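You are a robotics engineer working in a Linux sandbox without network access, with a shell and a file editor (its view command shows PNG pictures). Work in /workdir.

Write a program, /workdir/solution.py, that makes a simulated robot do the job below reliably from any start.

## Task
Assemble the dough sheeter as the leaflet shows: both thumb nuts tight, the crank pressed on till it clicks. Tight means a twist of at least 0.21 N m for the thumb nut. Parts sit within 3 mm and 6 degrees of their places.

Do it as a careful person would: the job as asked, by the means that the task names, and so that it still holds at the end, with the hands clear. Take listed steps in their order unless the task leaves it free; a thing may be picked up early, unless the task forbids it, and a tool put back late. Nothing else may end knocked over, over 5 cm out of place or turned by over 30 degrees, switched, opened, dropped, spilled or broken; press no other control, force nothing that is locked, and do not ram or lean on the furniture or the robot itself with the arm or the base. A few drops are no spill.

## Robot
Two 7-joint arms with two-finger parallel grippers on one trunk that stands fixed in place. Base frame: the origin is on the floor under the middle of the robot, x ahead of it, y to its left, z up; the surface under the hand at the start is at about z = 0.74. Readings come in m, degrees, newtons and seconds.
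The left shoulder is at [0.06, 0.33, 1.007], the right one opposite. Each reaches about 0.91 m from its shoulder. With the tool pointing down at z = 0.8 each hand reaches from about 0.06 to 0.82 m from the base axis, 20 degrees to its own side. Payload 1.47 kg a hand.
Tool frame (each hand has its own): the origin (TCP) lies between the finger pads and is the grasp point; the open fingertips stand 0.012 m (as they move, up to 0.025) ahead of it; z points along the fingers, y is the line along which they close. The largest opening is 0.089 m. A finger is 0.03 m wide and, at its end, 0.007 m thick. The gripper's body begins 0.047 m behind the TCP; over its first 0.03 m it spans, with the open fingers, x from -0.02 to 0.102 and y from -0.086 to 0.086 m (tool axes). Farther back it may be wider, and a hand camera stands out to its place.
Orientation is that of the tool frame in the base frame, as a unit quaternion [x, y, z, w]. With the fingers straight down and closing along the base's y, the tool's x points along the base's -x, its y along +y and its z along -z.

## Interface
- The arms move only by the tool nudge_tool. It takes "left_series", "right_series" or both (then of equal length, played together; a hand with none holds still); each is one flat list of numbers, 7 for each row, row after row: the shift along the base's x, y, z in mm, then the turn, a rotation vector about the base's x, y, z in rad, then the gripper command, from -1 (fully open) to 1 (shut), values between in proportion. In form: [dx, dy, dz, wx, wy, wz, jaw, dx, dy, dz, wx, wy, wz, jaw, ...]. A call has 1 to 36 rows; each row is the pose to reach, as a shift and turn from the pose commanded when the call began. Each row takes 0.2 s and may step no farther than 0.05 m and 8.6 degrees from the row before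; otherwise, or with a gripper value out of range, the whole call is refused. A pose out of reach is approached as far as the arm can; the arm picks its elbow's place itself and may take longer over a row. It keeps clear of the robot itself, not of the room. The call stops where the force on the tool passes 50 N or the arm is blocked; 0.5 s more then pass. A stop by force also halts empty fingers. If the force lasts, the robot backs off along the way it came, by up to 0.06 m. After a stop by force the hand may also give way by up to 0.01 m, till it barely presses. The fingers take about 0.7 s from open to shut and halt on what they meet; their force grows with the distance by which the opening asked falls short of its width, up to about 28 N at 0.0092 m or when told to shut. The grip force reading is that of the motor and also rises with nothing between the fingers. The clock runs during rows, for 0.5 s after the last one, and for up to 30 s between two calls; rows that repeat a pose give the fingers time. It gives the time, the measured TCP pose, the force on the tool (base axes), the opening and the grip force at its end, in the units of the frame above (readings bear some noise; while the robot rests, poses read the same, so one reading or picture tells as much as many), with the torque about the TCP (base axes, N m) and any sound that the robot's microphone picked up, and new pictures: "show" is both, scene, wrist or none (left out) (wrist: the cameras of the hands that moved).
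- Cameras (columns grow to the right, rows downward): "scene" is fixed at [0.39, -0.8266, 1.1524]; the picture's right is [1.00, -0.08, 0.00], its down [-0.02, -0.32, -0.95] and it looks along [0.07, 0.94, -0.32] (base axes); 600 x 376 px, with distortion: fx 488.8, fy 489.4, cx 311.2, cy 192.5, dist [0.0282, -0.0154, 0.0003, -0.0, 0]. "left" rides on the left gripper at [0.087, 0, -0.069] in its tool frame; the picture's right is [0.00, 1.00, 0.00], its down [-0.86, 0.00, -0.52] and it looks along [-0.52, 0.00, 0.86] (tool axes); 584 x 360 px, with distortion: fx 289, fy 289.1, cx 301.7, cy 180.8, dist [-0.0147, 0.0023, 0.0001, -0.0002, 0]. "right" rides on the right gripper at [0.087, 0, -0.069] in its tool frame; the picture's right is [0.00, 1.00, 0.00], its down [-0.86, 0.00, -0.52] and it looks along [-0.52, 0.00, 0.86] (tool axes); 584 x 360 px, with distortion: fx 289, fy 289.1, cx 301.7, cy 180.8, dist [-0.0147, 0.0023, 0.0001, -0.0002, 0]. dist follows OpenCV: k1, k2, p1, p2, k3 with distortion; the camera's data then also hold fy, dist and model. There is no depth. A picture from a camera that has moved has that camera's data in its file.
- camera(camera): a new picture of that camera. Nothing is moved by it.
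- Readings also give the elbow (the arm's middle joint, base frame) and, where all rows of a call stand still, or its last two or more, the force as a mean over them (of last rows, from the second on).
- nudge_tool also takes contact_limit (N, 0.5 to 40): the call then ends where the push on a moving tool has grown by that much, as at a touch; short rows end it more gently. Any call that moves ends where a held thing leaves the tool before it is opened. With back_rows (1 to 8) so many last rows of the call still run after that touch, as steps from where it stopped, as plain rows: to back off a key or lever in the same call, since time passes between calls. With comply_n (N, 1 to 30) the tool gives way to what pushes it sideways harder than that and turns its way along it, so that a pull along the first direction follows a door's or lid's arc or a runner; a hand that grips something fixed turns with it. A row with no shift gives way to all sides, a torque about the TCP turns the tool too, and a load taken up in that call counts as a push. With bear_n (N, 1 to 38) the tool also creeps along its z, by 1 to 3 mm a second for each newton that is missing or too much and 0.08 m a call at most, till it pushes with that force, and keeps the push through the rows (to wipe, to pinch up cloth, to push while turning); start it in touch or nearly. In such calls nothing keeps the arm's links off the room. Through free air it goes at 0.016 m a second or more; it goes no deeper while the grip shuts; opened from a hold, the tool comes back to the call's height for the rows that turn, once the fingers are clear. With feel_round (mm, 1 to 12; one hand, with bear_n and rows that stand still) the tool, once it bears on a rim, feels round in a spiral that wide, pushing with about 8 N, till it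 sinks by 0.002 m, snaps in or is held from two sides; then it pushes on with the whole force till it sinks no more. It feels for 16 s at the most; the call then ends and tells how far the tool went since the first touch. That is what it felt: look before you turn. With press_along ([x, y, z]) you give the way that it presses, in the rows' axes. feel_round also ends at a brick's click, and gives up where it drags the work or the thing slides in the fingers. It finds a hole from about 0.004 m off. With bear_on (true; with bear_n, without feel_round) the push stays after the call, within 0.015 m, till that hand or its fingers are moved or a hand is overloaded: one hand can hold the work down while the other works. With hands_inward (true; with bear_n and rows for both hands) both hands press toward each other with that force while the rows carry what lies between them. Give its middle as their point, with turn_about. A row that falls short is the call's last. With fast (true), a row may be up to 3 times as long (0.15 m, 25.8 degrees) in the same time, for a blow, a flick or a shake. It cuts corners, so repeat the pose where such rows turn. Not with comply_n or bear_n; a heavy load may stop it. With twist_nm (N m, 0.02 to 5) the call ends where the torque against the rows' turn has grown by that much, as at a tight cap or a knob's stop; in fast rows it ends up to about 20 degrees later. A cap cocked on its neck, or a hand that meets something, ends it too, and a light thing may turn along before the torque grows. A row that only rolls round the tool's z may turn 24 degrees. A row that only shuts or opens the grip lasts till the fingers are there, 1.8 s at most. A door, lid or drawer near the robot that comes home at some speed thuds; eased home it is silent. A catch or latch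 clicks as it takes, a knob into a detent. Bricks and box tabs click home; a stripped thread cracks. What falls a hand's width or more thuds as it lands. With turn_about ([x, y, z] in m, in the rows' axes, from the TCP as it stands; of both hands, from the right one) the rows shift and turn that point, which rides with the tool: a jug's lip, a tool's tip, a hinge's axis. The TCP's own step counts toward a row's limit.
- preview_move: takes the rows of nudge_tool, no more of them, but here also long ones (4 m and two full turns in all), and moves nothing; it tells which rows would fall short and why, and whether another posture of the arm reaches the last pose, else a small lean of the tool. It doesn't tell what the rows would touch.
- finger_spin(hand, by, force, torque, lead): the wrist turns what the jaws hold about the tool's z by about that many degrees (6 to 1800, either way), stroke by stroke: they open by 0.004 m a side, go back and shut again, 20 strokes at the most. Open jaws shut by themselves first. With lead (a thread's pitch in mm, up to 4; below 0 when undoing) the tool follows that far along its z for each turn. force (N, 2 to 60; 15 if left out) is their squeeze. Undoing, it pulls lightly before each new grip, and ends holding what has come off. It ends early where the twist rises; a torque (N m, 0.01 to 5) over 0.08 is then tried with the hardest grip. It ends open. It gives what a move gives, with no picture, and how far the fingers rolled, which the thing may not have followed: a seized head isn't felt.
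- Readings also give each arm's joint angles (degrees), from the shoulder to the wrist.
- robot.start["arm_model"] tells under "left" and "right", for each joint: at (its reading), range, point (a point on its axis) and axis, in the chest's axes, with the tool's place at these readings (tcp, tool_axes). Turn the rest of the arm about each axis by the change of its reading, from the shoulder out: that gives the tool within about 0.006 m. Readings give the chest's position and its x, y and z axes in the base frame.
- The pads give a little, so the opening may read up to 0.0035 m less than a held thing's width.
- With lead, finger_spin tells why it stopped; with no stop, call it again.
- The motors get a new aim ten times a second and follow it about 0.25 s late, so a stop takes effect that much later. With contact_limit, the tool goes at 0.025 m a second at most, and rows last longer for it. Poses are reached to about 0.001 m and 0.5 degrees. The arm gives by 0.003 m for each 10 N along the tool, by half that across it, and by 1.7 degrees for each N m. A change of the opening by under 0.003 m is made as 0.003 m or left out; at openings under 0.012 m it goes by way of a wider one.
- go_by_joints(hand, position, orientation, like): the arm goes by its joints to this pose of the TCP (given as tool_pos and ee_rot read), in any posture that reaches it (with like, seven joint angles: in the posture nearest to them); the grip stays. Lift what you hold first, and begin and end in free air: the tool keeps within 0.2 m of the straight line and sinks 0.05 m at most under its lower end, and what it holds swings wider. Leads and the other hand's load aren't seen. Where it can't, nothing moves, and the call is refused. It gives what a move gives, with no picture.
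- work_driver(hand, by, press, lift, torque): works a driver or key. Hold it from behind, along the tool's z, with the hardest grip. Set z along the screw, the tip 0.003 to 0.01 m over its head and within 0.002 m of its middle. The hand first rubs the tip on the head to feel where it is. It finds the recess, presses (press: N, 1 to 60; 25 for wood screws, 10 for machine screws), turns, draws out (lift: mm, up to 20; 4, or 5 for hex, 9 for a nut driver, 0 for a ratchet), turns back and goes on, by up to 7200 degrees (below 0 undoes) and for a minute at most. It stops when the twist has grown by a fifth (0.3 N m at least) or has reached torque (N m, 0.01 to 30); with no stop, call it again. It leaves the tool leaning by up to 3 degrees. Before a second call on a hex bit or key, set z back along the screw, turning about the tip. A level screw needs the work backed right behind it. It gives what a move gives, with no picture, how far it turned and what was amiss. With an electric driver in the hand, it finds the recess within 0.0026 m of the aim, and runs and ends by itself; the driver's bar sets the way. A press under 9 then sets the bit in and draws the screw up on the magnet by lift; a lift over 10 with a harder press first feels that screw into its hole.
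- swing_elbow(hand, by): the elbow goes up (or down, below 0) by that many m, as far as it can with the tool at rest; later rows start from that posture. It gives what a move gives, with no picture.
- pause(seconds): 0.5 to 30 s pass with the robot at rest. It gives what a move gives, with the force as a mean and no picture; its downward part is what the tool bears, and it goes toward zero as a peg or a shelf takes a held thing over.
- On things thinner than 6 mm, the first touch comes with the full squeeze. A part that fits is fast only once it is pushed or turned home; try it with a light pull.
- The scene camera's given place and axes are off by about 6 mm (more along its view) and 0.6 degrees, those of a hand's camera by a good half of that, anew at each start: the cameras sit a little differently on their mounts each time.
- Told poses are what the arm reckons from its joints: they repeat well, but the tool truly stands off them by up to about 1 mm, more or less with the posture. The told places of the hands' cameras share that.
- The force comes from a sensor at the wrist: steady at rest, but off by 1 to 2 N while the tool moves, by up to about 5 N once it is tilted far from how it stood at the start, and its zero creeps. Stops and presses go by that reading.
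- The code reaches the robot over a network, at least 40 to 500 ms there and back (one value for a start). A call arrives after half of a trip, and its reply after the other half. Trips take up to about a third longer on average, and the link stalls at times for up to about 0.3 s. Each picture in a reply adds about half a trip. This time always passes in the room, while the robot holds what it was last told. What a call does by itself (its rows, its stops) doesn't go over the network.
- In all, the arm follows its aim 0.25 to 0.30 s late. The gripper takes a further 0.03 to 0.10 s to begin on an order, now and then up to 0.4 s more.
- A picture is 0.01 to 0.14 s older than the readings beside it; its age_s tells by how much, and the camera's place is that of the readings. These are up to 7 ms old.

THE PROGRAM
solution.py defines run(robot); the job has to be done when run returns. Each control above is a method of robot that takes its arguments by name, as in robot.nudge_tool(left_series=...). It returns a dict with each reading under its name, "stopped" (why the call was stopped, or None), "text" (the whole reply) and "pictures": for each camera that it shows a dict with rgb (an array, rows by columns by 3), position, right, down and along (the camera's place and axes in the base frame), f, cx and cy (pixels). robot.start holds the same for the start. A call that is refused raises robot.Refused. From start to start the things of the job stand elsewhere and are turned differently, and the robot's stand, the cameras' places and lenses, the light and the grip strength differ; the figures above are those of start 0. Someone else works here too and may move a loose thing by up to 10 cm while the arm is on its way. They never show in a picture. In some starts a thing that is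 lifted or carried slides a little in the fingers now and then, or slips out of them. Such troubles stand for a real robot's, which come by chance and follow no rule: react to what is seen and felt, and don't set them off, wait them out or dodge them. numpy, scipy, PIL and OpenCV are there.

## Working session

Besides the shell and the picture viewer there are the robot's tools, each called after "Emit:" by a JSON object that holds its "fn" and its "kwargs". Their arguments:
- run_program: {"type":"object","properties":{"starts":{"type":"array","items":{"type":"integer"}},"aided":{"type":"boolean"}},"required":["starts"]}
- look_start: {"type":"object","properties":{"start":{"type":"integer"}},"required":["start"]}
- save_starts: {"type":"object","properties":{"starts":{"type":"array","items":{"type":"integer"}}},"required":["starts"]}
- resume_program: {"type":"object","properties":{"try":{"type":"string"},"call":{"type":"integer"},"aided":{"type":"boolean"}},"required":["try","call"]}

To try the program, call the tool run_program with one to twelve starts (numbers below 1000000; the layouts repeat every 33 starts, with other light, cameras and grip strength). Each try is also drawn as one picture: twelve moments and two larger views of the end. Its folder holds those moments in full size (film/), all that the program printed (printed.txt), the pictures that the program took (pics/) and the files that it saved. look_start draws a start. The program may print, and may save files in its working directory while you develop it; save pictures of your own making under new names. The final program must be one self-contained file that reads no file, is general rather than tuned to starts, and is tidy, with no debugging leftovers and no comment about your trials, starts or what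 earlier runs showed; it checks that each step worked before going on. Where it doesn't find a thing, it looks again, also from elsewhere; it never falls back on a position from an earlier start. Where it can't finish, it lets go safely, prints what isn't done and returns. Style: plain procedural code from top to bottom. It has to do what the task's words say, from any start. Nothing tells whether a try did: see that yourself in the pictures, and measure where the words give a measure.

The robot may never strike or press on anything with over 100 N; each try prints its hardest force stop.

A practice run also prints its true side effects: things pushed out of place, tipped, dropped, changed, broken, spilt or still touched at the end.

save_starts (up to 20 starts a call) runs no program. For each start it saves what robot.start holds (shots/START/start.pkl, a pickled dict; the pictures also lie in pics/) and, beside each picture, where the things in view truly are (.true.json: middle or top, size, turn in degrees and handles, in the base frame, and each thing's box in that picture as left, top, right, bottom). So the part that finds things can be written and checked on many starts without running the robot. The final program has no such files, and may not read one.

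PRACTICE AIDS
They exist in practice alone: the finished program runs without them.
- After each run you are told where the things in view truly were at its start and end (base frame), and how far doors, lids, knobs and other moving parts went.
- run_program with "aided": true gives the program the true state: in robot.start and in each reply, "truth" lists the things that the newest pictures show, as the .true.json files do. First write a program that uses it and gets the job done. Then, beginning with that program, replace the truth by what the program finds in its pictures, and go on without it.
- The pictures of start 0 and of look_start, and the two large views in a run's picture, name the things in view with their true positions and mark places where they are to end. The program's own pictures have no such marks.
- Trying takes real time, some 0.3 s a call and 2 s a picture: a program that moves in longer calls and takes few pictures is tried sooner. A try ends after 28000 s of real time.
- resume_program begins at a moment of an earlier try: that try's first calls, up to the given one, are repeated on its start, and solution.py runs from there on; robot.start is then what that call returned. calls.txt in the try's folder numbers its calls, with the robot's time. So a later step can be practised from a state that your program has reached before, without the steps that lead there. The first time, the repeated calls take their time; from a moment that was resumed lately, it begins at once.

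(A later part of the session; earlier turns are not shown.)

```bash
cd /workdir/dev && cat arm.py fit.py room.py
```

```text
from parts import *

# ----------------------------------------------------------------------------------------------------------------
# The arms: readings, kinematics and moves
# ----------------------------------------------------------------------------------------------------------------

HANDS = ("left", "right")
arms = {}
world = {}


def note(reply):
    for hand, arm in arms.items():
        arm["tool"] = pose(1000 * np.array(reply[hand + "_tool_pos"]),
                           Rotation.from_quat(reply[hand + "_ee_rot"]).as_matrix())
        arm["opening"] = 1000 * reply[hand + "_grip_width"]
        arm["force"] = np.array(reply[hand + "_force"])
        arm["torque"] = np.array(reply[hand + "_ft_torque"])
        arm["joints"] = np.array(reply[hand + "_joint angles"])
    return reply


def set_up_arms(robot):
    world["robot"] = robot
    chest = pose(1000 * np.array(robot.start["chest position"]), np.array(robot.start["chest axes"]).T)
    for hand in HANDS:
        model = robot.start["arm_model"][hand]
        tool_axes = Rotation.from_matrix(np.array(model["tool_axes"]).T).as_matrix()
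        arms[hand] = {"at": np.array(model["at"]), "range": np.array(model["range"]),
                      "points": apply(chest, 1000 * np.array(model["point"])),
                      "axes": unit(model["axis"]) @ chest[:3, :3].T,
                      "tool at": chest @ pose(1000 * np.array(model["tcp"]), tool_axes),
                      "mount": np.eye(4), "held": None}
    note(robot.start)
    for arm in arms.values():
        arm["aim"], arm["asked"] = arm["tool"], arm["opening"]


def forward(arm, joints):
    """Tool turns and places, and the joints' axes and points, for rows of joint angles."""
    turn, place = np.tile(np.eye(3), (len(joints), 1, 1)), np.zeros((len(joints), 3))
    axes, points = [], []
    for angle, axis, point in zip(np.radians(joints - arm["at"]).T, arm["axes"], arm["points"]):
        axes.append(turn @ axis)
        points.append(turn @ point + place)
        cross = np.cross(np.eye(3), axis)
        turn = turn @ (np.eye(3) + np.sin(angle)[:, None, None] * cross
                       + (1 - np.cos(angle))[:, None, None] * (cross @ cross))
        place = points[-1] - turn @ point
    return (turn @ arm["tool at"][:3, :3], turn @ arm["tool at"][:3, 3] + place,
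            np.stack(axes, axis=1), np.stack(points, axis=1))


def postures(hand, tools):
    """Elbow-up joint angles for tool poses, and their ease: about the degrees left to the nearest limit."""
    arm, tools = arms[hand], np.asarray(tools).reshape(-1, 4, 4)
    wrist = tools[:, :3, 3] - 245 * tools[:, :3, 2] - arm["points"][0]
    joints = np.tile([0.0, 0, 0, 100, 0, 75, 0], (len(tools), 1))
    joints[:, 0] = np.degrees(np.arctan2(wrist[:, 1], wrist[:, 0])) * arm["axes"][0, 2]
    turn, _, axes, _ = forward(arm, joints)
    joints[:, 6] = np.degrees(np.arctan2((np.cross(turn[:, :, 1], tools[:, :3, 1]) * axes[:, 6]).sum(axis=1),
                                         (turn[:, :, 1] * tools[:, :3, 1]).sum(axis=1)))
    for _ in range(22):
        turn, place, axes, points = forward(arm, joints)
        miss = np.c_[(tools[:, :3, 3] - place) / 300, rotvec(tools[:, :3, :3] @ turn.transpose(0, 2, 1))]
        jacobian = np.concatenate([np.cross(axes, place[:, None] - points) / 300, axes], axis=2)
        jacobian[:, 2] = 0
        step = jacobian @ np.linalg.solve(jacobian.transpose(0, 2, 1) @ jacobian + 0.002 * np.eye(6), miss[..., None])
        joints += np.degrees(step[..., 0] / np.maximum(1, abs(step).max(axis=1) / 0.4))
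    joints[:, 6] = (joints[:, 6] + 180) % 360 - 180
    low, high = arm["range"].T.copy()
    low[3], high[3], low[4], high[4], low[5], high[5] = 28, 168, -100, 100, 2, 165
    ease = np.minimum(joints - low, high - joints).min(axis=1)
    return joints, np.where(np.linalg.norm(miss, axis=1) < 0.005, ease, -90)


def line(start, end, step=35.0, turn_step=8.0):
    """Poses in even steps from start (left out) to end."""
    distance, angle = apart(start, end)
    count = int(max(1, np.ceil(distance / step), np.ceil(angle / turn_step)))
    return [twisted(start, twist_between(start, end) * k / count) for k in range(1, count + 1)]


def rows_for(hand, path):
    arm = arms[hand]
    jaw = float(np.clip(1 - 2 * arm["asked"] / OPEN, -1, 1))
    return [float(value) for T in path for value in (*twist_between(arm["aim"], T), jaw)]


def play(hand, path, **options):
    """Sends the hand along a list of poses; returns the last reply, which tells of any stop."""
    arm, first = arms[hand], 0
    while first < len(path):
        part, start = path[first:first + 36], arm["aim"]
        swept = np.cumsum([apart(a, b)[1] for a, b in zip([start] + part, part)])
        part = part[:np.count_nonzero(swept < 170)]
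        reply = note(world["robot"].nudge_tool(**{hand + "_series": rows_for(hand, part)}, **options))
        arm["aim"], first = part[-1], first + len(part)
        if "on the row's line" in reply["text"]:
            way = unit(part[-1][:3, 3] - start[:3, 3])
            arm["aim"] = shifted(part[-1], way * (way @ (arm["tool"][:3, 3] - part[-1][:3, 3])))
        elif reply["stopped"]:
            arm["aim"] = arm["tool"]
        if reply["stopped"]:
            break
    return reply


def move(hand, to, step=35.0, rest=0, **options):
    return play(hand, line(arms[hand]["aim"], to, step) + [to] * rest, **options)


def set_jaws(hand, opening):
    arms[hand]["asked"] = opening
    return play(hand, [arms[hand]["aim"]] * 2)


def heading(hand, T, last_joint):
    """The direction in which the camera stands off the TCP, in degrees, counting whole turns as the wrist does."""
    arm = arms[hand]
    outward = T[:3, 3] - 245 * T[:3, 2] - arm["points"][0]
    side = swing(T[:3, 2], -Z) @ T[:3, 0]
    rough = np.degrees(np.arctan2(outward[1], outward[0])) - last_joint * arm["axes"][6] @ arm["tool at"][:3, 2]
    return rough + (np.degrees(np.arctan2(side[1], side[0])) - rough + 180) % 360 - 180


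def route(hand, start, end, step=30.0):
    """Poses from start to end along which the wrist rolls the way round that its last joint allows."""
    lean, end_lean = (rotvec(swing(-Z, T[:3, 2])) for T in (start, end))
    level = swing(start[:3, 2], -Z) @ start[:3, :3]
    roll = heading(hand, end, postures(hand, end)[0][0, 6]) - heading(hand, start, arms[hand]["joints"][6])
    shift, turn = end[:3, 3] - start[:3, 3], abs(roll) + np.degrees(np.linalg.norm(end_lean - lean))
    count = int(max(1, np.ceil(np.linalg.norm(shift) / step), np.ceil(turn / 8)))
    return [pose(start[:3, 3] + share * shift,
                 Rotation.from_rotvec(lean + share * (end_lean - lean)).as_matrix() @ rot(Z, share * roll) @ level)
            for share in np.linspace(0, 1, count + 1)]


def look(hand):
    arm = arms[hand]
    view = make_view(world["robot"].camera(camera=hand)["pictures"][hand])
    told = arm["tool"] @ CAMERA
    view.update(hand=hand, told=told, eye=told @ arm["mount"], tool=arm["tool"], opening=arm["opening"])
    view["covered"] = finger_mask(view)
    return view


def finger_mask(view):
    mask = np.zeros(view["image"].shape[:2], np.uint8)
    for piece in finger_pieces(view["opening"]):
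        pixels = np.clip(project(view, apply(view["tool"], piece))[0], -3000, 3000)
        cv2.fillConvexPoly(mask, cv2.convexHull(pixels.round().astype(np.int32)), 1)
    return cv2.dilate(mask, np.ones((7, 7))) > 0
from arm import *

# ----------------------------------------------------------------------------------------------------------------
# Fitting poses to pictures
# ----------------------------------------------------------------------------------------------------------------


def spread(mm, degrees):
    """The weight of a belief in a pose that is good to so many mm and degrees (one figure or one for each axis)."""
    return np.diag(1 / np.r_[np.ones(3) * mm, np.ones(3) * np.radians(degrees)] ** 2)


def edge_terms(view, shape, T, index, reach):
    points, gain, offset, strength = edge_offsets(view, shape, T, index, reach)
    return points, gain, offset, strength / (1 + (2.5 * offset / reach) ** 2) ** 2


def fit(shape, T, views, reaches, belief, others=()):
    """Moves a shape from pose T till its edges lie on those of the views. Returns the pose and the share that do."""
    start, share = T, 0.0
    for k, reach in enumerate(reaches):
        if k % 2 == 0:
            seen = [(view, index) for view in views if len(index := seen_edges(view, shape, T, others)) > 4]
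        if not seen:
            return T, 0.0
        H, b, found = belief.copy(), -belief @ twist_between(start, T), []
        for view, index in seen:
            points, gain, offset, weight = edge_terms(view, shape, T, index, reach)
            J = np.c_[gain, np.cross(points - T[:3, 3], gain)]
            H, b = H + J.T @ (J * weight[:, None]) / reach, b + J.T @ (weight * offset) / reach
            found.append(weight)
        T, share = twisted(T, np.linalg.solve(H, b)), np.concatenate(found).mean()
    return T, share


def calibrate(hand, views, sightings):
    """Finds how the hand's camera really sits on its mount, and the frame's pose, from where each view shows it."""
    shape, count, start = SHAPES["frame"], len(views), sightings[0]
    mount, frame = np.zeros(6), pose(start[:3, 3], swing(start[:3, 2], Z) @ start[:3, :3])
    slips = np.array([twist_between(view["told"], frame @ inverse(T) @ view["eye"]) for view, T in zip(views, sightings)])
    beliefs = [spread((3, 3, 6), 0.5), spread(20, (0.1, 0.1, 5))] + [spread(0.4, 0.08)] * count
    start = frame
    for reach in (4, 4, 3, 3, 2, 2, 1.5, 1.5):
        H, b = np.zeros((12 + 6 * count,) * 2), np.zeros(12 + 6 * count)
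        for k, (belief, value) in enumerate(zip(beliefs, [mount, twist_between(start, frame), *slips])):
            H[6 * k:6 * k + 6, 6 * k:6 * k + 6], b[6 * k:6 * k + 6] = belief, -belief @ value
        for k, view in enumerate(views):
            view["eye"] = twisted(view["told"] @ twisted(np.eye(4), mount), slips[k])
            points, gain, offset, weight = edge_terms(view, shape, frame, seen_edges(view, shape, frame), reach)
            lever, axes = np.cross(points - view["eye"][:3, 3], gain), view["told"][:3, :3]
            J = np.c_[-gain @ axes, -lever @ axes, gain, np.cross(points - frame[:3, 3], gain), -gain, -lever]
            columns = np.r_[:12, 12 + 6 * k:18 + 6 * k]
            H[np.ix_(columns, columns)] += J.T @ (J * weight[:, None]) / reach ** 2
            b[columns] += J.T @ (weight * offset) / reach ** 2
        step = np.linalg.solve(H, b)
        mount, frame, slips = mount + step[:6], twisted(frame, step[6:12]), slips + step[12:].reshape(count, 6)
    arms[hand]["mount"] = twisted(np.eye(4), mount)
    for view in views:
        view["eye"] = view["told"] @ arms[hand]["mount"]
    return frame, abs(slips * (1, 1, 1, 250, 250, 250)).max()


def looking_at(target, turn, pitch, distance):
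    """The tool pose whose camera looks at a point: turned about z from straight ahead, pitched up from straight down."""
    axes = rot(Z, turn) @ rot(Y, 31.2 - pitch) @ DOWN
    return pose(target - axes @ (CAMERA[:3, 3] + distance * CAMERA[:3, 2]), axes)
from fit import *

# ----------------------------------------------------------------------------------------------------------------
# The room: what stands where, how high it is, and the way over it
# ----------------------------------------------------------------------------------------------------------------

TABLE, MAP_CORNER, MAP_SIZE = 740.0, np.array([-100, -850]), np.array([1400, 1700])
WALL_Y = 620.0
things = []


def board_level():
    return world["frame"][2, 3] if "frame" in world else TABLE + BOARD_THICK


def wall():
    """The y of the wall at the table's left end."""
    return world["frame"][1, 3] + WALL_Y if "frame" in world else 550


def pose_of(thing):
    return world["frame"] @ thing["seat"] if thing["state"] == "mounted" else thing["pose"]


def bodies(*left_out):
    """Shapes and poses of all that is known to stand in the room."""
    known = [(SHAPES["column"], pose((*arm["points"][0, :2], TABLE))) for arm in arms.values()]
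    known += [(SHAPES[name], world[key]) for name, key in (("board", "frame"), ("frame", "frame"),
                                                          ("leaflet", "leaflet")) if key in world]
    return known + [(SHAPES[thing["name"]], pose_of(thing)) for thing in things
                    if thing["state"] != "held" and not any(thing is other for other in left_out)]


def relief(known):
    """Maps of the heights in the room, one cell for each mm, with all things made wider by so many mm."""
    heights = np.full(MAP_SIZE, board_level() - BOARD_THICK, np.float32)
    for shape, T in known:
        for piece, planes in zip(shape["pieces"], np.split(shape["planes"], shape["starts"][1:])):
            corners = apply(T, piece)[:, :2] - MAP_CORNER
            low, high = (np.clip(v, 0, MAP_SIZE).astype(int) for v in (corners.min(axis=0), corners.max(axis=0) + 2))
            x, y = (np.arange(low[k], high[k]) + MAP_CORNER[k] - T[k, 3] for k in (0, 1))
            normals = planes[:, :3] @ T[:3, :3].T
            upward = np.where(abs(normals[:, 2]) < 1e-5, 1e-5, normals[:, 2])
            z = T[2, 3] - (planes[:, 3] + x[:, None, None] * normals[:, 0] + y[:, None] * normals[:, 1]) / upward
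            top, bottom = z[..., upward > 0].min(axis=2), z[..., upward < 0].max(axis=2)
            cells = heights[low[0]:high[0], low[1]:high[1]]
            cells[:] = np.where(bottom <= top, np.maximum(cells, top), cells)
    maps = {0: heights}
    for width, before in ((1, 0), (3, 1), (6, 3)):
        maps[width] = cv2.dilate(maps[before], cv2.getStructuringElement(cv2.MORPH_ELLIPSE,
                                                                        (2 * (width - before) + 1,) * 2))
    maps[18] = cv2.dilate(maps[6], np.ones((23, 23)))
    return maps


def height_at(heights, points):
    i, j = (np.clip(points[..., k] - (MAP_CORNER[k] - 0.5), 0, MAP_SIZE[k] - 1).astype(np.int32) for k in (0, 1))
    return heights.ravel()[i * MAP_SIZE[1] + j]


def headroom(heights, poses, points):
    """For each pose: the least height of the points, which ride with it, over the map."""
    poses, least = np.asarray(poses, np.float32).reshape(-1, 4, 4), [np.zeros(0)]
    for first in range(0, len(poses), 100):
        placed = apply_each(poses[first:first + 100], points.astype(np.float32))
        least.append((placed[..., 2] - height_at(heights, placed)).min(axis=1))
    return np.concatenate(least)


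def elbow_room(maps, tools, opening):
    """How free the hand is at each pose: 0 where it would touch something, up to 3 where it has plenty of room."""
    tools, points = np.asarray(tools).reshape(-1, 4, 4), finger_points(round(opening))
    level, free = np.zeros(len(tools), int), np.arange(len(tools))
    for finger_gap, body_gap in ((1, 3), (3, 6), (6, 18)):
        free = free[headroom(maps[finger_gap], tools[free], points) > 1.2]
        free = free[headroom(maps[body_gap], tools[free], BODY_POINTS) > min(body_gap, 8)]
        level[free] += 1
    return level


def safe_heights():
    """The map for moves in free air, which leaves room for loose things wherever they may have been put."""
    return np.maximum(relief(bodies())[18], board_level() + 55)


def hand_points(hand):
    arm = arms[hand]
    points = [finger_points(round(arm["opening"])), finger_points(round(max(arm["asked"], arm["opening"]))),
              BODY_POINTS]
    if arm["held"]:
        points.append(apply(arm["in hand"], SHAPES[arm["held"]["name"]]["edges"][:, 0]))
    return np.vstack(points)


def way_over(hand, to):
    """Poses that lead up, over all that is in the way, and down to a pose."""
    start = arms[hand]["aim"]
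    across = np.array(route(hand, start, to))
    z = across[:, 2, 3] + np.maximum(0, 12 - headroom(safe_heights(), across, hand_points(hand)))
    z = np.max([z, np.r_[z[1:], z[-1]], np.r_[z[0], z[:-1]]], axis=0)
    z = np.minimum(np.maximum.accumulate(z), np.maximum.accumulate(z[::-1])[::-1])
    index = np.arange(len(z))
    across[:, 2, 3] = (z - 30 * abs(index[:, None] - index)).max(axis=1)
    rise = line(start, across[0]) * bool(across[0, 2, 3] > start[2, 3] + 1)
    fall = line(across[-1], to) * bool(across[-1, 2, 3] > to[2, 3] + 1)
    return rise, list(across), [across[-1]] * bool(fall) + fall


def falls_short(hand, path):
    path = [path[k] for k in np.unique(np.linspace(0, len(path) - 1, 30).astype(int))]
    swept = np.cumsum([apart(a, b)[1] for a, b in zip([arms[hand]["aim"]] + path, path)])
    rows = rows_for(hand, path[:np.count_nonzero(swept < 170)])
    return "fall short" in world["robot"].preview_move(**{hand + "_series": rows})["text"]


def straighten(hand):
    """Brings the arm back to its elbow-up posture, with the hand upright and high above where it is."""
    arm = arms[hand]
    outward = arm["tool"][:2, 3] - arm["points"][0, :2]
    place = arm["points"][0, :2] + unit(outward) * np.clip(np.linalg.norm(outward), 300, 480)
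    move(hand, shifted(arm["aim"], Z * max(0, 1080 - arm["aim"][2, 3])))
    to = pose((*place, 1100), rot(Z, np.degrees(np.arctan2(outward[1], outward[0])) + 180) @ DOWN)
    try:
        note(world["robot"].go_by_joints(hand=hand, position=list(to[:3, 3] / 1000),
                                         orientation=list(Rotation.from_matrix(to[:3, :3]).as_quat()),
                                         like=list(postures(hand, to)[0][0])))
    except world["robot"].Refused:
        pass
    arm["aim"] = arm["tool"]


def travel(hand, to, rest=1):
    """Takes the hand, and what it holds, through free air to a pose. Tells whether it got there."""
    arm = arms[hand]
    for attempt in range(2):
        rise, across, fall = way_over(hand, to)
        joints, ease = postures(hand, [arm["aim"]] + across[::2])
        contorted = ease[0] > 0 and abs(joints[0] - arm["joints"])[[0, 1, 3, 5]].max() > 45
        if attempt == 0 and (contorted or falls_short(hand, rise + across + fall)):
            straighten(hand)
            continue
        reply = play(hand, rise + across + fall + [to] * rest)
        distance, angle = apart(arm["aim"], arm["tool"])
        arm["aim"] = twisted(arm["aim"], twist_between(arm["aim"], arm["tool"]) * (1 if distance > 3 else 0.25))
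        if reply["stopped"]:
            return False
        if distance < 3 and angle < 1.5:
            return True
        if distance < 8 and angle < 4:
            return not move(hand, to, rest=1)["stopped"]
    return False


def park(hand):
    side = 1 if hand == "left" else -1
    to = pose((330, min(480 * side, wall() - 190), 1090), rot(Z, 180) @ DOWN)
    return apart(to, arms[hand]["tool"])[0] < 20 or travel(hand, to, rest=0)


def take_turn(hand):
    """Gets the other hand out of this one's way."""
    park(HANDS[hand == "left"])


def look_at(hand, target, distance, pitch, earlier=(), left_out=()):
    """A picture of a point, from where the hand gets to easily and at an angle to the earlier views; or None."""
    arm, known = arms[hand], bodies(*left_out)
    choices = np.array([(turn, pitch + tip, distance + extra) for turn in range(0, 360, 15)
                        for tip in (-30, -15, 0, 15) for extra in (0, 40, 90)])
    tools = np.array([looking_at(target, *choice) for choice in choices])
    joints, ease = postures(hand, tools)
    eyes = (tools @ CAMERA)[:, :3, 3]
    cost = (abs(joints[:, 6] - arm["joints"][6]) / 150 + abs(choices[:, 1] - pitch) / 20
            + (choices[:, 2] - distance) / 40 + np.maximum(0, 30 - ease) / 15)
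    for view in earlier:
        angle = np.degrees(np.arccos(np.clip(unit(eyes - target) @ unit(view["eye"][:3, 3] - target), -1, 1)))
        cost += np.maximum(0, 48 - angle) / 6
    usable = np.flatnonzero(ease > 10)
    usable = usable[headroom(safe_heights(), tools[usable], np.vstack([finger_points(89), BODY_POINTS])) > 12]
    around = target + box((-12, 12), (-12, 12), (0, 15))
    cost[usable] += [8 * hidden(eyes[k], around, known).mean() for k in usable] if left_out else 0
    arm["asked"] = arm["asked"] if arm["held"] else OPEN
    for k in usable[np.argsort(cost[usable])][:3]:
        if travel(hand, tools[k], rest=2):
            return look(hand)
    return None
```

```bash
cd /workdir/dev && cat see.py dbg.py build.py data.py
```

```text
from room import *

# ----------------------------------------------------------------------------------------------------------------
# Finding things in pictures, by their colours and edges
# ----------------------------------------------------------------------------------------------------------------

# Colours are told against the board's wood, as coolness, greenness and brightness: (share, middle, spread).
COLOUR_AXES = np.array([[-0.52, -0.33, 0.85], [-0.85, 1.37, -0.52], [0, 1, 0]], np.float32).T
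COLOURS = {
    "wood": [(0.85, (0, 0, 0.02), (0.037, 0.015, 0.14)), (0.15, (-0.03, -0.014, -0.4), (0.08, 0.025, 0.35))],
    "green": [(0.85, (0.38, 0.175, 0.16), (0.025, 0.022, 0.16)), (0.15, (0.34, 0.18, -0.25), (0.045, 0.032, 0.3))],
    "blue": [(0.5, (0.97, 0.26, -0.36), (0.07, 0.05, 0.3)), (0.4, (0.74, 0.12, -0.35), (0.12, 0.06, 0.4)),
             (0.1, (1.17, 0.41, -0.93), (0.12, 0.09, 0.35))],
    "brass": [(0.4, (-1.17, 0.37, -0.83), (0.35, 0.14, 0.3)), (0.35, (-0.61, 0.22, -0.38), (0.14, 0.07, 0.3)),
              (0.25, (-0.3, 0.17, 0.1), (0.18, 0.07, 0.4))],
    "dark": [(0.5, (0.4, 0.01, -0.8), (0.04, 0.025, 0.27)), (0.4, (0.16, -0.01, -1.4), (0.13, 0.045, 0.37)),
             (0.1, (0.37, 0.08, -1.3), (0.07, 0.07, 0.4))],
    "white": [(0.4, (0.37, 0.01, 0.4), (0.03, 0.015, 0.15)), (0.3, (0.3, 0.01, -0.05), (0.05, 0.025, 0.2)),
              (0.3, (0.2, 0.01, -0.3), (0.1, 0.035, 0.3))],
    "steel": [(0.4, (0.4, 0, 0.3), (0.03, 0.018, 0.25)), (0.25, (0.36, 0.03, -0.02), (0.025, 0.025, 0.13)),
              (0.15, (0.1, -0.01, -0.3), (0.11, 0.025, 0.2)), (0.2, (0.33, 0.05, -0.28), (0.06, 0.055, 0.3))],
    "flour": [(0.6, (0.02, 0.042, -0.24), (0.05, 0.023, 0.18)), (0.4, (0.15, 0.065, 0.1), (0.05, 0.03, 0.25))],
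    "red": [(1.0, (-0.3, -0.8, -1.0), (0.2, 0.22, 0.35))],
    "print": [(0.7, (0.35, 0.0, 0.2), (0.05, 0.03, 0.3)), (0.3, (0.55, 0.08, -0.4), (0.25, 0.1, 0.5))],
}
TABLE_FRONT, SAMPLES = -228.0, (64, 200)
DIRECTIONS = np.array([(np.sqrt(1 - z * z) * np.cos(2.39996 * k), np.sqrt(1 - z * z) * np.sin(2.39996 * k), z)
                       for k, z in enumerate(np.linspace(-0.997, 0.997, 300))], np.float32)
chance = np.random.default_rng(0)


def read_colours(view):
    """Adds to a view how well each pixel fits each colour."""
    features = np.log(view["image"] + 4) @ COLOUR_AXES
    wood, some = world.get(("wood", view["hand"]), np.array([-0.41, 0.02, 4.9])), features[::3, ::3].reshape(-1, 3)
    for radius in (0.14, 0.1, 0.07):
        near = (np.hypot(some[:, 0] - wood[0], 2.5 * (some[:, 1] - wood[1])) < radius) & (some[:, 2] > 4.2)
        wood = np.median(some[near], axis=0) if near.sum() > 800 else wood
    world["wood", view["hand"]] = wood
    features = cv2.split(features - wood.astype(np.float32))
    view["likeness"] = {
        colour: sum(np.float32(share / np.prod(widths)) * (1 + sum(
            ((f - np.float32(m)) / np.float32(w)) ** 2 for f, m, w in zip(features, middle, widths)) / 12) ** -7.5
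            for share, middle, widths in blobs) for colour, blobs in COLOURS.items()}


def read_edges(view):
    """Adds to a view maps of its edges by their direction, widely and narrowly blurred."""
    gx, gy = (cv2.Sobel(view["image"], cv2.CV_32F, k, 1 - k, scale=0.125) for k in (1, 0))
    xx, yy, xy = (gx * gx).sum(axis=2), (gy * gy).sum(axis=2), (gx * gy).sum(axis=2)
    slope, angle = np.sqrt((xx + yy + np.hypot(xx - yy, 2 * xy)) / 2), np.arctan2(2 * xy, xx - yy) / 2
    across, pixels = np.dstack([np.cos(angle), np.sin(angle)]), all_pixels(view)
    peak = (slope >= sample(slope, pixels + across)) & (slope >= sample(slope, pixels - across))
    strength = peak * slope ** 2 / (slope ** 2 + (2 + 0.03 * view["image"].mean(axis=2)) ** 2)
    layers = [strength * np.sin(angle - np.float32(k * np.pi / 8)) ** 6 for k in range(8)]
    view["lines"] = [np.array([np.clip(cv2.GaussianBlur(layer, (0, 0), blur) * (620 * blur), 0, 255)
                               for layer in layers]).astype(np.uint8) for blur in (2.8, 1.1)]


def all_pixels(view):
    return np.dstack(np.meshgrid(*(np.arange(n, dtype=np.float32) for n in view["image"].shape[1::-1])))


def paint_of(name, piece):
    return PAINT[name][min(piece, len(PAINT[name]) - 1)]


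def scene(view, known):
    """A view with what the known bodies make of it: their depth, and how well each pixel does without a new thing."""
    if "lines" not in view:
        read_colours(view)
        read_edges(view)
    pixels, likeness = all_pixels(view), view["likeness"]
    depth, expected = np.full(pixels.shape[:2], 3000, np.float32), np.zeros(pixels.shape[:2], np.float32)
    for shape, T in known:
        back = inverse(T)
        eye = apply(back, view["eye"][:3, 3])
        for k, (piece, planes) in enumerate(zip(shape["pieces"], np.split(shape["planes"], shape["starts"][1:]))):
            corners, z = project(view, apply(T, piece))
            low, high = (np.clip(v, 0, pixels.shape[1::-1]).astype(int)
                         for v in (corners.min(axis=0), corners.max(axis=0) + 2))
            cells = np.s_[low[1]:high[1], low[0]:high[0]]
            if z.max() > 20 and (high > low).all():
                ways = rays(view, pixels[cells]).reshape(-1, 3) @ T[:3, :3]
                hit = ray_hits({"planes": planes, "starts": [0]}, eye, eye + ways).reshape(depth[cells].shape)
                nearer = hit < depth[cells]
                depth[cells][nearer] = hit[nearer]
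                expected[cells][nearer] = likeness[paint_of(shape["name"], k)][cells][nearer]
    blind = view["covered"].copy()
    if "frame" in world:
        blind |= apply(inverse(world["frame"]), on_level(view, pixels, TABLE))[..., 0] < TABLE_FRONT
    otherwise = (0.5 * (likeness["wood"] + likeness["green"]) + 0.03 * sum(likeness.values()) + 0.2
                 + 3 * cv2.dilate(expected, np.ones((2, 2))))
    return view | {"depth": np.where(view["covered"], 0, depth), "blind": blind, "otherwise": otherwise,
                   "known": known}


def evidence(seen, colour):
    """For each pixel of a scene, from -1 to 1: does it show something new in this colour?"""
    if colour not in seen:
        odds = np.log((seen["likeness"][colour] + 0.01) / seen["otherwise"])
        seen[colour] = np.where(seen["blind"], 0, np.tanh(odds / 2.5))
    return seen[colour]


@functools.cache
def templates(name, count):
    """For each direction of view: points on the shape's visible faces and edges, and the area and length of these."""
    shape, colours, draw = SHAPES[name], sorted(set(PAINT[name])), np.random.default_rng(0)
    centre, edges, rows = middle_of(name), shape["edges"], []
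    for way in DIRECTIONS:
        eye, side = centre + way * max(300, 2.5 * shape["radius"]), swing(Z, way)
        outline = (shape["corners"] - centre) @ side[:, :2]
        low, size = 1.1 * outline.min(axis=0), 1.1 * np.ptp(outline, axis=0)
        aims = centre + (low + size * (np.arange(4 * count)[:, None] * (0.7548777, 0.5698403) % 1)) @ side[:, :2].T
        shares = ray_hits(shape, eye, aims)
        hits = np.flatnonzero(np.isfinite(shares.min(axis=1)))
        faces = np.resize(hits, count)
        facing = np.einsum("nk,nfk->nf", eye - edges[:, 0], edges[:, 2:]) > 0
        index = np.flatnonzero(np.where(shape["rounded"], facing[:, 0] != facing[:, 1], True))
        index = index[ray_hits(shape, eye, edges[index, 0]).min(axis=1) >= 1]
        worth = np.linalg.norm(np.cross(edges[index, 1], way), axis=1)
        worth *= np.where(facing[index, 0] != facing[index, 1], 1, 0.6)
        rims = index[np.searchsorted(np.cumsum(worth), (np.arange(count) + draw.random()) / count * worth.sum())]
        rows.append((np.vstack([eye + (aims[faces] - eye) * shares[faces].min(axis=1)[:, None], edges[rims, 0],
                                edges[rims, 0] + edges[rims, 1]]),
                     [colours.index(paint_of(name, k)) for k in shares[faces].argmin(axis=1)],
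                     size.prod() * len(hits) / (4 * count), worth.sum() * shape["step"]))
    points, paints, areas, lengths = (np.array(column) for column in zip(*rows))
    return points.astype(np.float32), paints, areas, lengths, colours


def middle_of(name):
    corners = SHAPES[name]["corners"]
    return (corners.min(axis=0) + corners.max(axis=0)) / 2


def judge(name, poses, scenes, sharp=1):
    """How well a shape at each pose explains the scenes, and the most that it could earn with what is in sight."""
    count = SAMPLES[sharp]
    points, paints, areas, lengths, colours = templates(name, count)
    earned, possible = np.zeros(len(poses)), np.zeros(len(poses))
    for seen in scenes:
        local = (inverse(seen["eye"]) @ poses).astype(np.float32)
        way = -np.einsum("nij,ni->nj", local[:, :3, :3], local[:, :3, :3] @ middle_of(name) + local[:, :3, 3])
        k = (way.astype(np.float32) @ DIRECTIONS.T).argmax(axis=1)
        x, y, z = (local[:, :3, :3] @ points[k].transpose(0, 2, 1) + local[:, :3, 3:]).transpose(1, 0, 2)
        K, (height, width) = seen["K"].astype(np.float32), seen["depth"].shape
        u, v = (a / np.maximum(z, 1) * K[i, i] + (K[i, 2] + 0.5) for i, a in enumerate((x, y)))
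        faces, rims, tips = (np.s_[:, n * count:(n + 1) * count] for n in range(3))
        turn = np.rint(np.arctan2(v[tips] - v[rims], u[tips] - u[rims]) * (8 / np.pi)).astype(np.int32) % 8
        u, v, z = (a[:, :2 * count] for a in (u, v, z))
        cell = np.clip(v, 0, height - 1).astype(np.int32) * width + np.clip(u, 0, width - 1).astype(np.int32)
        shown = (u > 2) & (u < width - 2) & (v > 2) & (v < height - 2) & (z < seen["depth"].ravel()[cell] + 5)
        colour = sum(evidence(seen, c).ravel()[cell[faces]] * (paints[k] == n) for n, c in enumerate(colours))
        line = seen["lines"][sharp].ravel()[turn * (width * height) + cell[rims]] / np.float32(255)
        nearness = np.sqrt(300 / np.maximum(z[:, 0], 100)) / count
        area, length = nearness * areas[k] / 7, nearness * lengths[k]
        earned += area * (colour * shown[faces]).sum(axis=1) + length * ((line - 0.25) * shown[rims]).sum(axis=1)
        possible += (area * (shown[faces] & ~seen["blind"].ravel()[cell[faces]]).sum(axis=1)
                     + 0.75 * length * shown[rims].sum(axis=1))
    return earned, possible


def ground(points):
    """The height of the table, the board or the frame's foot under the points."""
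    if "frame" not in world:
        return np.full(points.shape[:-1], TABLE + BOARD_THICK + 3)
    x, y, _ = np.moveaxis(apply(inverse(world["frame"]), points), -1, 0)
    return board_level() + np.where((abs(x + 25) > 152) | (abs(y) > 417), -BOARD_THICK,
                                    np.where((abs(x) < 81) & (abs(y) < 104), 13.8, 0))


def settled(name, poses, flat):
    """The poses, with the flat ones put down on the ground and the others kept from sinking into it."""
    if name == "frame" and not flat.any():
        return poses
    corners = SHAPES[name]["corners"]
    corners = apply_each(poses, corners[::1 + len(corners) // 40])
    gap = (corners[..., 2] - ground(corners)).min(axis=1)
    poses = poses.copy()
    poses[:, 2, 3] -= np.where(flat, gap, np.minimum(gap + 2, 0))
    return poses


def jiggled(poses, centre, twists):
    turns = Rotation.from_rotvec(twists[:, 3:]).as_matrix() @ poses[:, :3, :3]
    moved = poses.copy()
    moved[:, :3, :3] = turns
    moved[:, :3, 3] += twists[:, :3] + (poses[:, :3, :3] - turns) @ centre
    return moved


def climb(name, poses, flat, scenes, stages):
    """Improves many guesses at once by small random changes, keeping fewer of them from stage to stage."""
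    centre, size = middle_of(name), min(SHAPES[name]["radius"], 70)
    for count, step, sharp in stages:
        merit = judge(name, poses, scenes, sharp)[0]
        order = np.argsort(-merit * np.where(flat, 1.03, 1))
        order = order[np.argsort(np.where(flat[order], np.cumsum(flat[order]), np.cumsum(~flat[order])))][:count]
        poses, flat, merit = poses[order], flat[order], merit[order]
        tries = max(3, 240 // len(poses))
        for _ in range(4):
            level = np.repeat(flat, tries)
            twists = chance.normal(size=(len(level), 6)) * (chance.random((len(level), 6)) < 0.6) * step
            twists[:, 3:] *= 1.5 / size
            twists[level, 3:5] = 0
            new = settled(name, jiggled(np.repeat(poses, tries, axis=0), centre, twists), level)
            gains = judge(name, new, scenes, sharp)[0].reshape(-1, tries)
            better = gains.max(axis=1) > merit
            poses[better] = new[(np.arange(len(poses)) * tries + gains.argmax(axis=1))[better]]
            merit = np.maximum(merit, gains.max(axis=1))
    return poses, flat, merit


def guesses(name, seed, count):
    """Poses round a point: lying flat on one of the shape's sides, or leaning any way."""
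    rests = np.array([swing(down, -Z) for down in RESTS[name]])[chance.integers(len(RESTS[name]), size=count)]
    flat = (np.arange(count) % 2 == 0) | (name in ("frame", "leaflet"))
    lean = chance.normal(size=(count, 3)) * (~flat * chance.choice((0.02, 0.2, 0.5), count))[:, None]
    turns = (Rotation.from_rotvec(np.outer(chance.random(count) * 2 * np.pi, Z))
             * Rotation.from_rotvec(lean)).as_matrix() @ rests
    key = SHAPES[name]["pieces"][-1].mean(axis=0) if name == "crank handle" else middle_of(name)
    poses = np.tile(np.eye(4), (count, 1, 1))
    poses[:, :3, :3] = turns
    poses[:, :3, 3] = seed - turns @ key + chance.normal(size=(count, 3)) * (*[SHAPES[name]["radius"] / 7] * 2, 4)
    return settled(name, poses, flat), flat


def polished(name, T, flat, scenes):
    belief = spread((3, 3, 1), (0.2, 0.2, 8)) if flat else spread(3, 6)
    return fit(SHAPES[name], T, scenes, (3, 2.5, 2, 2, 1.5, 1.5), belief, scenes[0]["known"])[0]


def search(name, seed, scenes, thorough=False):
    """The best pose for a shape near a point, what it earns, and which share that is of what it could."""
    size = np.sqrt(SHAPES[name]["radius"] / 25)
    stages = [(240, 4 * size, 0), (160, 2.5, 0)] if thorough else [(90, 4 * size, 0)]
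    poses, flat, merit = climb(name, *guesses(name, seed, 4000 if thorough else 1500), scenes,
                               stages + [(40, 2.5 * size, 0), (20, 1.5, 0), (12, 1, 1)])
    best = [np.where(flat == kind, merit, -1e6).argmax() for kind in np.unique(flat)]
    poses = np.array([poses[k] @ T for k in best for T in [np.eye(4), *LOOKALIKES.get(name, ())]])
    flat = np.repeat(flat[best], len(poses) // len(best))
    if not flat.all():
        poses, flat = np.concatenate([poses, poses[flat]]), np.r_[flat, ~flat[flat]]
    poses, flat, merit = climb(name, settled(name, poses, flat), flat, scenes,
                               [(len(poses), 2.5, 0), (len(poses), 1.2, 1), (6, 0.6, 1)])
    poses = np.array([polished(name, T, level, scenes) for T, level in zip(poses, flat)])
    earned, possible = judge(name, poses, scenes)
    k = (earned * np.where(flat, 1.04, 1)).argmax()
    return {"name": name, "pose": poses[k], "flat": flat[k], "merit": earned[k], "share": earned[k] / (possible[k] + 30)}


def seeds(name, scenes, middle, reach, heights):
    """Points in a square at which the scenes agree that there is a patch in the shape's colour, the clearest first."""
    size = {"crank handle": 16, "frame": 130, "leaflet": 130}.get(name, min(np.ptp(SHAPES[name]["corners"], axis=0)[:2]))
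    colours = PAINT[name][-1:] if name == "crank handle" else set(PAINT[name])
    x, y = (np.arange(middle[k] - reach[k], middle[k] + reach[k], 4.0) for k in (0, 1))
    grid = np.stack(np.meshgrid(x, y, [0.0], indexing="ij"), axis=-1)[:, :, 0]
    grid[..., 2] = ground(grid)
    layers = []
    for height in heights:
        total, count = np.zeros(grid.shape[:2], np.float32), np.zeros(grid.shape[:2], np.float32)
        for seen in scenes:
            pixels, depth = project(seen, grid + Z * height)
            shown = in_picture(seen, pixels) & (depth < sample(seen["depth"], pixels))
            value = sample(np.max([evidence(seen, colour) for colour in colours], axis=0).astype(np.float32), pixels)
            total, count = total + shown * value, count + shown * abs(value)
        layers.append(cv2.GaussianBlur(total / (count + 0.7), (0, 0), size / 14))
    best, height = np.max(layers, axis=0), np.array(heights)[np.argmax(layers, axis=0)]
    peaks = (best > 0.05) & (best == cv2.dilate(best, np.ones((2 * int(size / 5) + 1,) * 2)))
    return (grid + Z * height[..., None])[peaks][np.argsort(-best[peaks])]


def showing(scenes, point, most=4):
    """The scenes that show a point best."""
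    def clearness(seen):
        pixels, depth = project(seen, point + box((-10, 10), (-10, 10), (0, 10))[None])
        return (in_picture(seen, pixels) & (depth < sample(seen["depth"], pixels) + 10)).mean() / depth.mean()
    return sorted([seen for seen in scenes if clearness(seen) > 0], key=clearness, reverse=True)[:most]


def overlap(a, b):
    return max((depth_outside(SHAPES[p["name"]], apply(inverse(p["pose"]) @ q["pose"], SHAPES[q["name"]]["edges"][:, 0]))
                < 2).mean() for p, q in ((a, b), (b, a)))


def find(views, names, middle, reach, heights=(12, 25, 45)):
    """Looks for parts in a rectangle round a point, the big ones first, and adds those it finds to the things."""
    names, found = list(names), []
    for big, enough, spare in ((True, 0.45, 2), (True, 0.33, 4), (False, 0.45, 2), (False, 0.33, 5)):
        wanted = sorted({name for name in names if (SHAPES[name]["radius"] > 50) == big})
        scenes = [scene(view, bodies()) for view in views] if wanted else []
        finds = [search(name, seed, showing(scenes, seed)) for name in wanted
                 for seed in seeds(name, scenes, middle, reach, heights)[:names.count(name) + spare]]
        for thing in sorted(finds, key=lambda f: -f["merit"] * f["share"]):
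            if thing["name"] in names and thing["share"] > enough and all(overlap(thing, f) < 0.1 for f in found):
                names.remove(thing["name"])
                found.append(thing | {"state": "loose"})
                things.append(found[-1])
    return found


def sight_frame(view, rough):
    """The frame's pose as one view shows it."""
    poses = jiggled(np.tile(rough, (600, 1, 1)), middle_of("frame"), chance.normal(size=(600, 6)) * (7, 7, 6, 0, 0, 0.02))
    poses, _, merit = climb("frame", poses, np.zeros(600, bool), [scene(view, [])], [(20, 2, 0), (6, 1, 0), (3, 0.5, 1)])
    return fit(SHAPES["frame"], poses[merit.argmax()], [view], (5, 4, 3, 3, 2, 2, 1.5, 1.5), spread(5, 2))[0]
import pickle, time, traceback
VIEWS=[]; T0=time.time(); NOW=[0,0]
def log(*a):
    with open('log.txt','a') as f: print(f'{NOW[1]:4d} {NOW[0]:5.0f}',*[np.round(x,1) if isinstance(x,np.ndarray) else round(float(x),2) if isinstance(x,(float,np.floating)) else x for x in a],file=f)
def tw(A,B): t=twist_between(A,B); return np.r_[t[:3],np.degrees(t[3:])]
def keep(v,tag,bodies=()):
    w={k:v[k] for k in ('K','eye','told','tool','opening','hand') if k in v}
    w.update(tag=tag,call=NOW[1],bodies=list(bodies),png=cv2.imencode('.png',np.clip(v['image']+.5,0,255).astype(np.uint8))[1])
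    VIEWS.append(w); return w
def dump(**extra):
    pickle.dump(dict(views=VIEWS,**extra),open('views.pkl','wb'))
def brief(r):
    return ' | '.join(l[:150].replace('the force on the tool changed by as much as was asked','TOUCH') for l in r['text'].split('\n')[1:] if not l.startswith(('left','right','chest')))
class Logged:
    def __init__(s,robot): s.r=robot; s.start=robot.start; s.Refused=robot.Refused; s.truth={}; s.last=None
    def __getattr__(s,k):
        f=getattr(s.r,k)
        def g(**a):
            NOW[1]+=1
            try: r=f(**a)
            except s.Refused as e: log('REFUSED',k,str(e)[:200]); raise
            NOW[0]=r.get('t',NOW[0])
            if r.get('truth'): s.last=r['truth']
            if r.get('stopped') or 'heard' in r['text']: log('  >>',k,[x for x in a if 'series' in x or x=='hand'],brief(r),*[np.array(r[h+'_force']) for h in HANDS])
            return r
        return g
import sys,re
out=[]
for f in sys.argv[1:]:
    s=open(f'/workdir/dev/{f}.py').read()
    s=re.sub(r'^from (geo|parts|arm|fit|room|see|plan|job|dbg) import \*\n','',s,flags=re.M)
    out.append(s.strip('\n'))
open('/workdir/solution.py','w').write('\n\n\n'.join(out)+'\n')
import pickle,glob
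from room import *
from tools import overlay,around,sheet
def load(path):
    d=pickle.load(open(path+'/views.pkl','rb'))
    for v in d['views']:
        v['image']=cv2.imdecode(v['png'],1).astype(np.float32)
        if 'tool' in v: v['covered']=finger_mask(v)
    import os
    f=f'/workdir/tmp/mounts{path[-2:]}.pkl'
    if os.path.exists(f) and path in RUNS:
        M=pickle.load(open(f,'rb'))
        for v in d['views']:
            v['told']=v['tool']@CAMERA; v['eye']=v['told']@M[v['hand']][0]; v['covered']=finger_mask(v)
            if v['tag']=='cal': v['bodies']=[('frame',M[v['hand']][1])]
    return d
RUNS=sorted(glob.glob('/workdir/runs/01[34]_start*'))
def show(v,scale=1,gain=1.0):
    im=np.clip(v['image'][:,:,::-1]*gain,0,255).astype(np.uint8)
    return cv2.resize(im,None,fx=scale,fy=scale,interpolation=cv2.INTER_AREA if scale<1 else cv2.INTER_CUBIC)
def truth_pose(t):
    """pose for things that stand as delivered, else None"""
    c=1000*np.array(t['centre']); n=t['name']
    if n=='crank handle':
        return None
    if t['tilt']>2 and 'roller' not in n: return None
    if 'bearing' in n or n in('thumb nut','flour duster'): return pose(c,rot(Z,t['yaw']+90))
    if n=='feed plate': return pose(c-(0,0,3.7),rot(Z,t['yaw']+90))
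    if n=='top bridge': return pose(c-(0,0,10.4),rot(Z,t['yaw']+90))
    if n=='white roller': return pose(c)
    if n=='steel roller': return pose(c+(0,10.7,0))
def silhouette(v,sh,T):
    m=np.zeros(v['image'].shape[:2],np.uint8)
    for p in sh['pieces']:
        px,dep=project(v,apply(T,p))
        if dep.min()<20: continue
        cv2.fillConvexPoly(m,cv2.convexHull(np.clip(px,-3000,3000).round().astype(np.int32)),1)
    return m
def leaflet_pose(d):
    for t in d['truth']:
        if t['name']=='leaflet':
            R=rot(Z,t['yaw']+90); return pose((*(1000*np.array(t['centre'])-R@(96.5,0,0))[:2],740),R)
def reset(d,frame=True):
    import arm
    world.clear(); things.clear(); arms.clear()
    for h,s in (('left',1),('right',-1)): arms[h]={'points':np.array([[60.,330*s,1007]])}
    if frame:
        Fs=[v['bodies'][0][1] for v in d['views'] if v['tag']=='cal']
        world['frame']=twisted(Fs[0],twist_between(Fs[0],Fs[-1])/2)
        if leaflet_pose(d) is not None: world['leaflet']=leaflet_pose(d)
KIT=["bottom bearing"]*2+["middle bearing"]*2+["top bearing"]*2+["white roller","steel roller","top bridge","flour duster","crank handle"]+["feed plate","thumb nut"]*2
def compare(d,th):
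    from see import middle_of
    c=apply(th['pose'],middle_of(th['name']))
    ts=[t for t in d['truth'] if t['name']==th['name']]
    if not ts: return None,99,99
    t=min(ts,key=lambda t:np.linalg.norm(1000*np.array(t['centre'])-c))
    tilt=np.degrees(np.arccos(np.clip(th['pose'][2,2],-1,1)))
    if th['name']=='middle bearing': tilt=min(tilt,180-tilt); e=tilt-min(t['tilt'],180-t['tilt'])
    elif 'roller' in th['name']: e=np.degrees(np.arccos(abs(th['pose'][1,1]) if 'white' in th['name'] else th['pose'][1,1]))
    else: e=tilt-t['tilt']
    return t,np.linalg.norm(1000*np.array(t['centre'])-c),e
```

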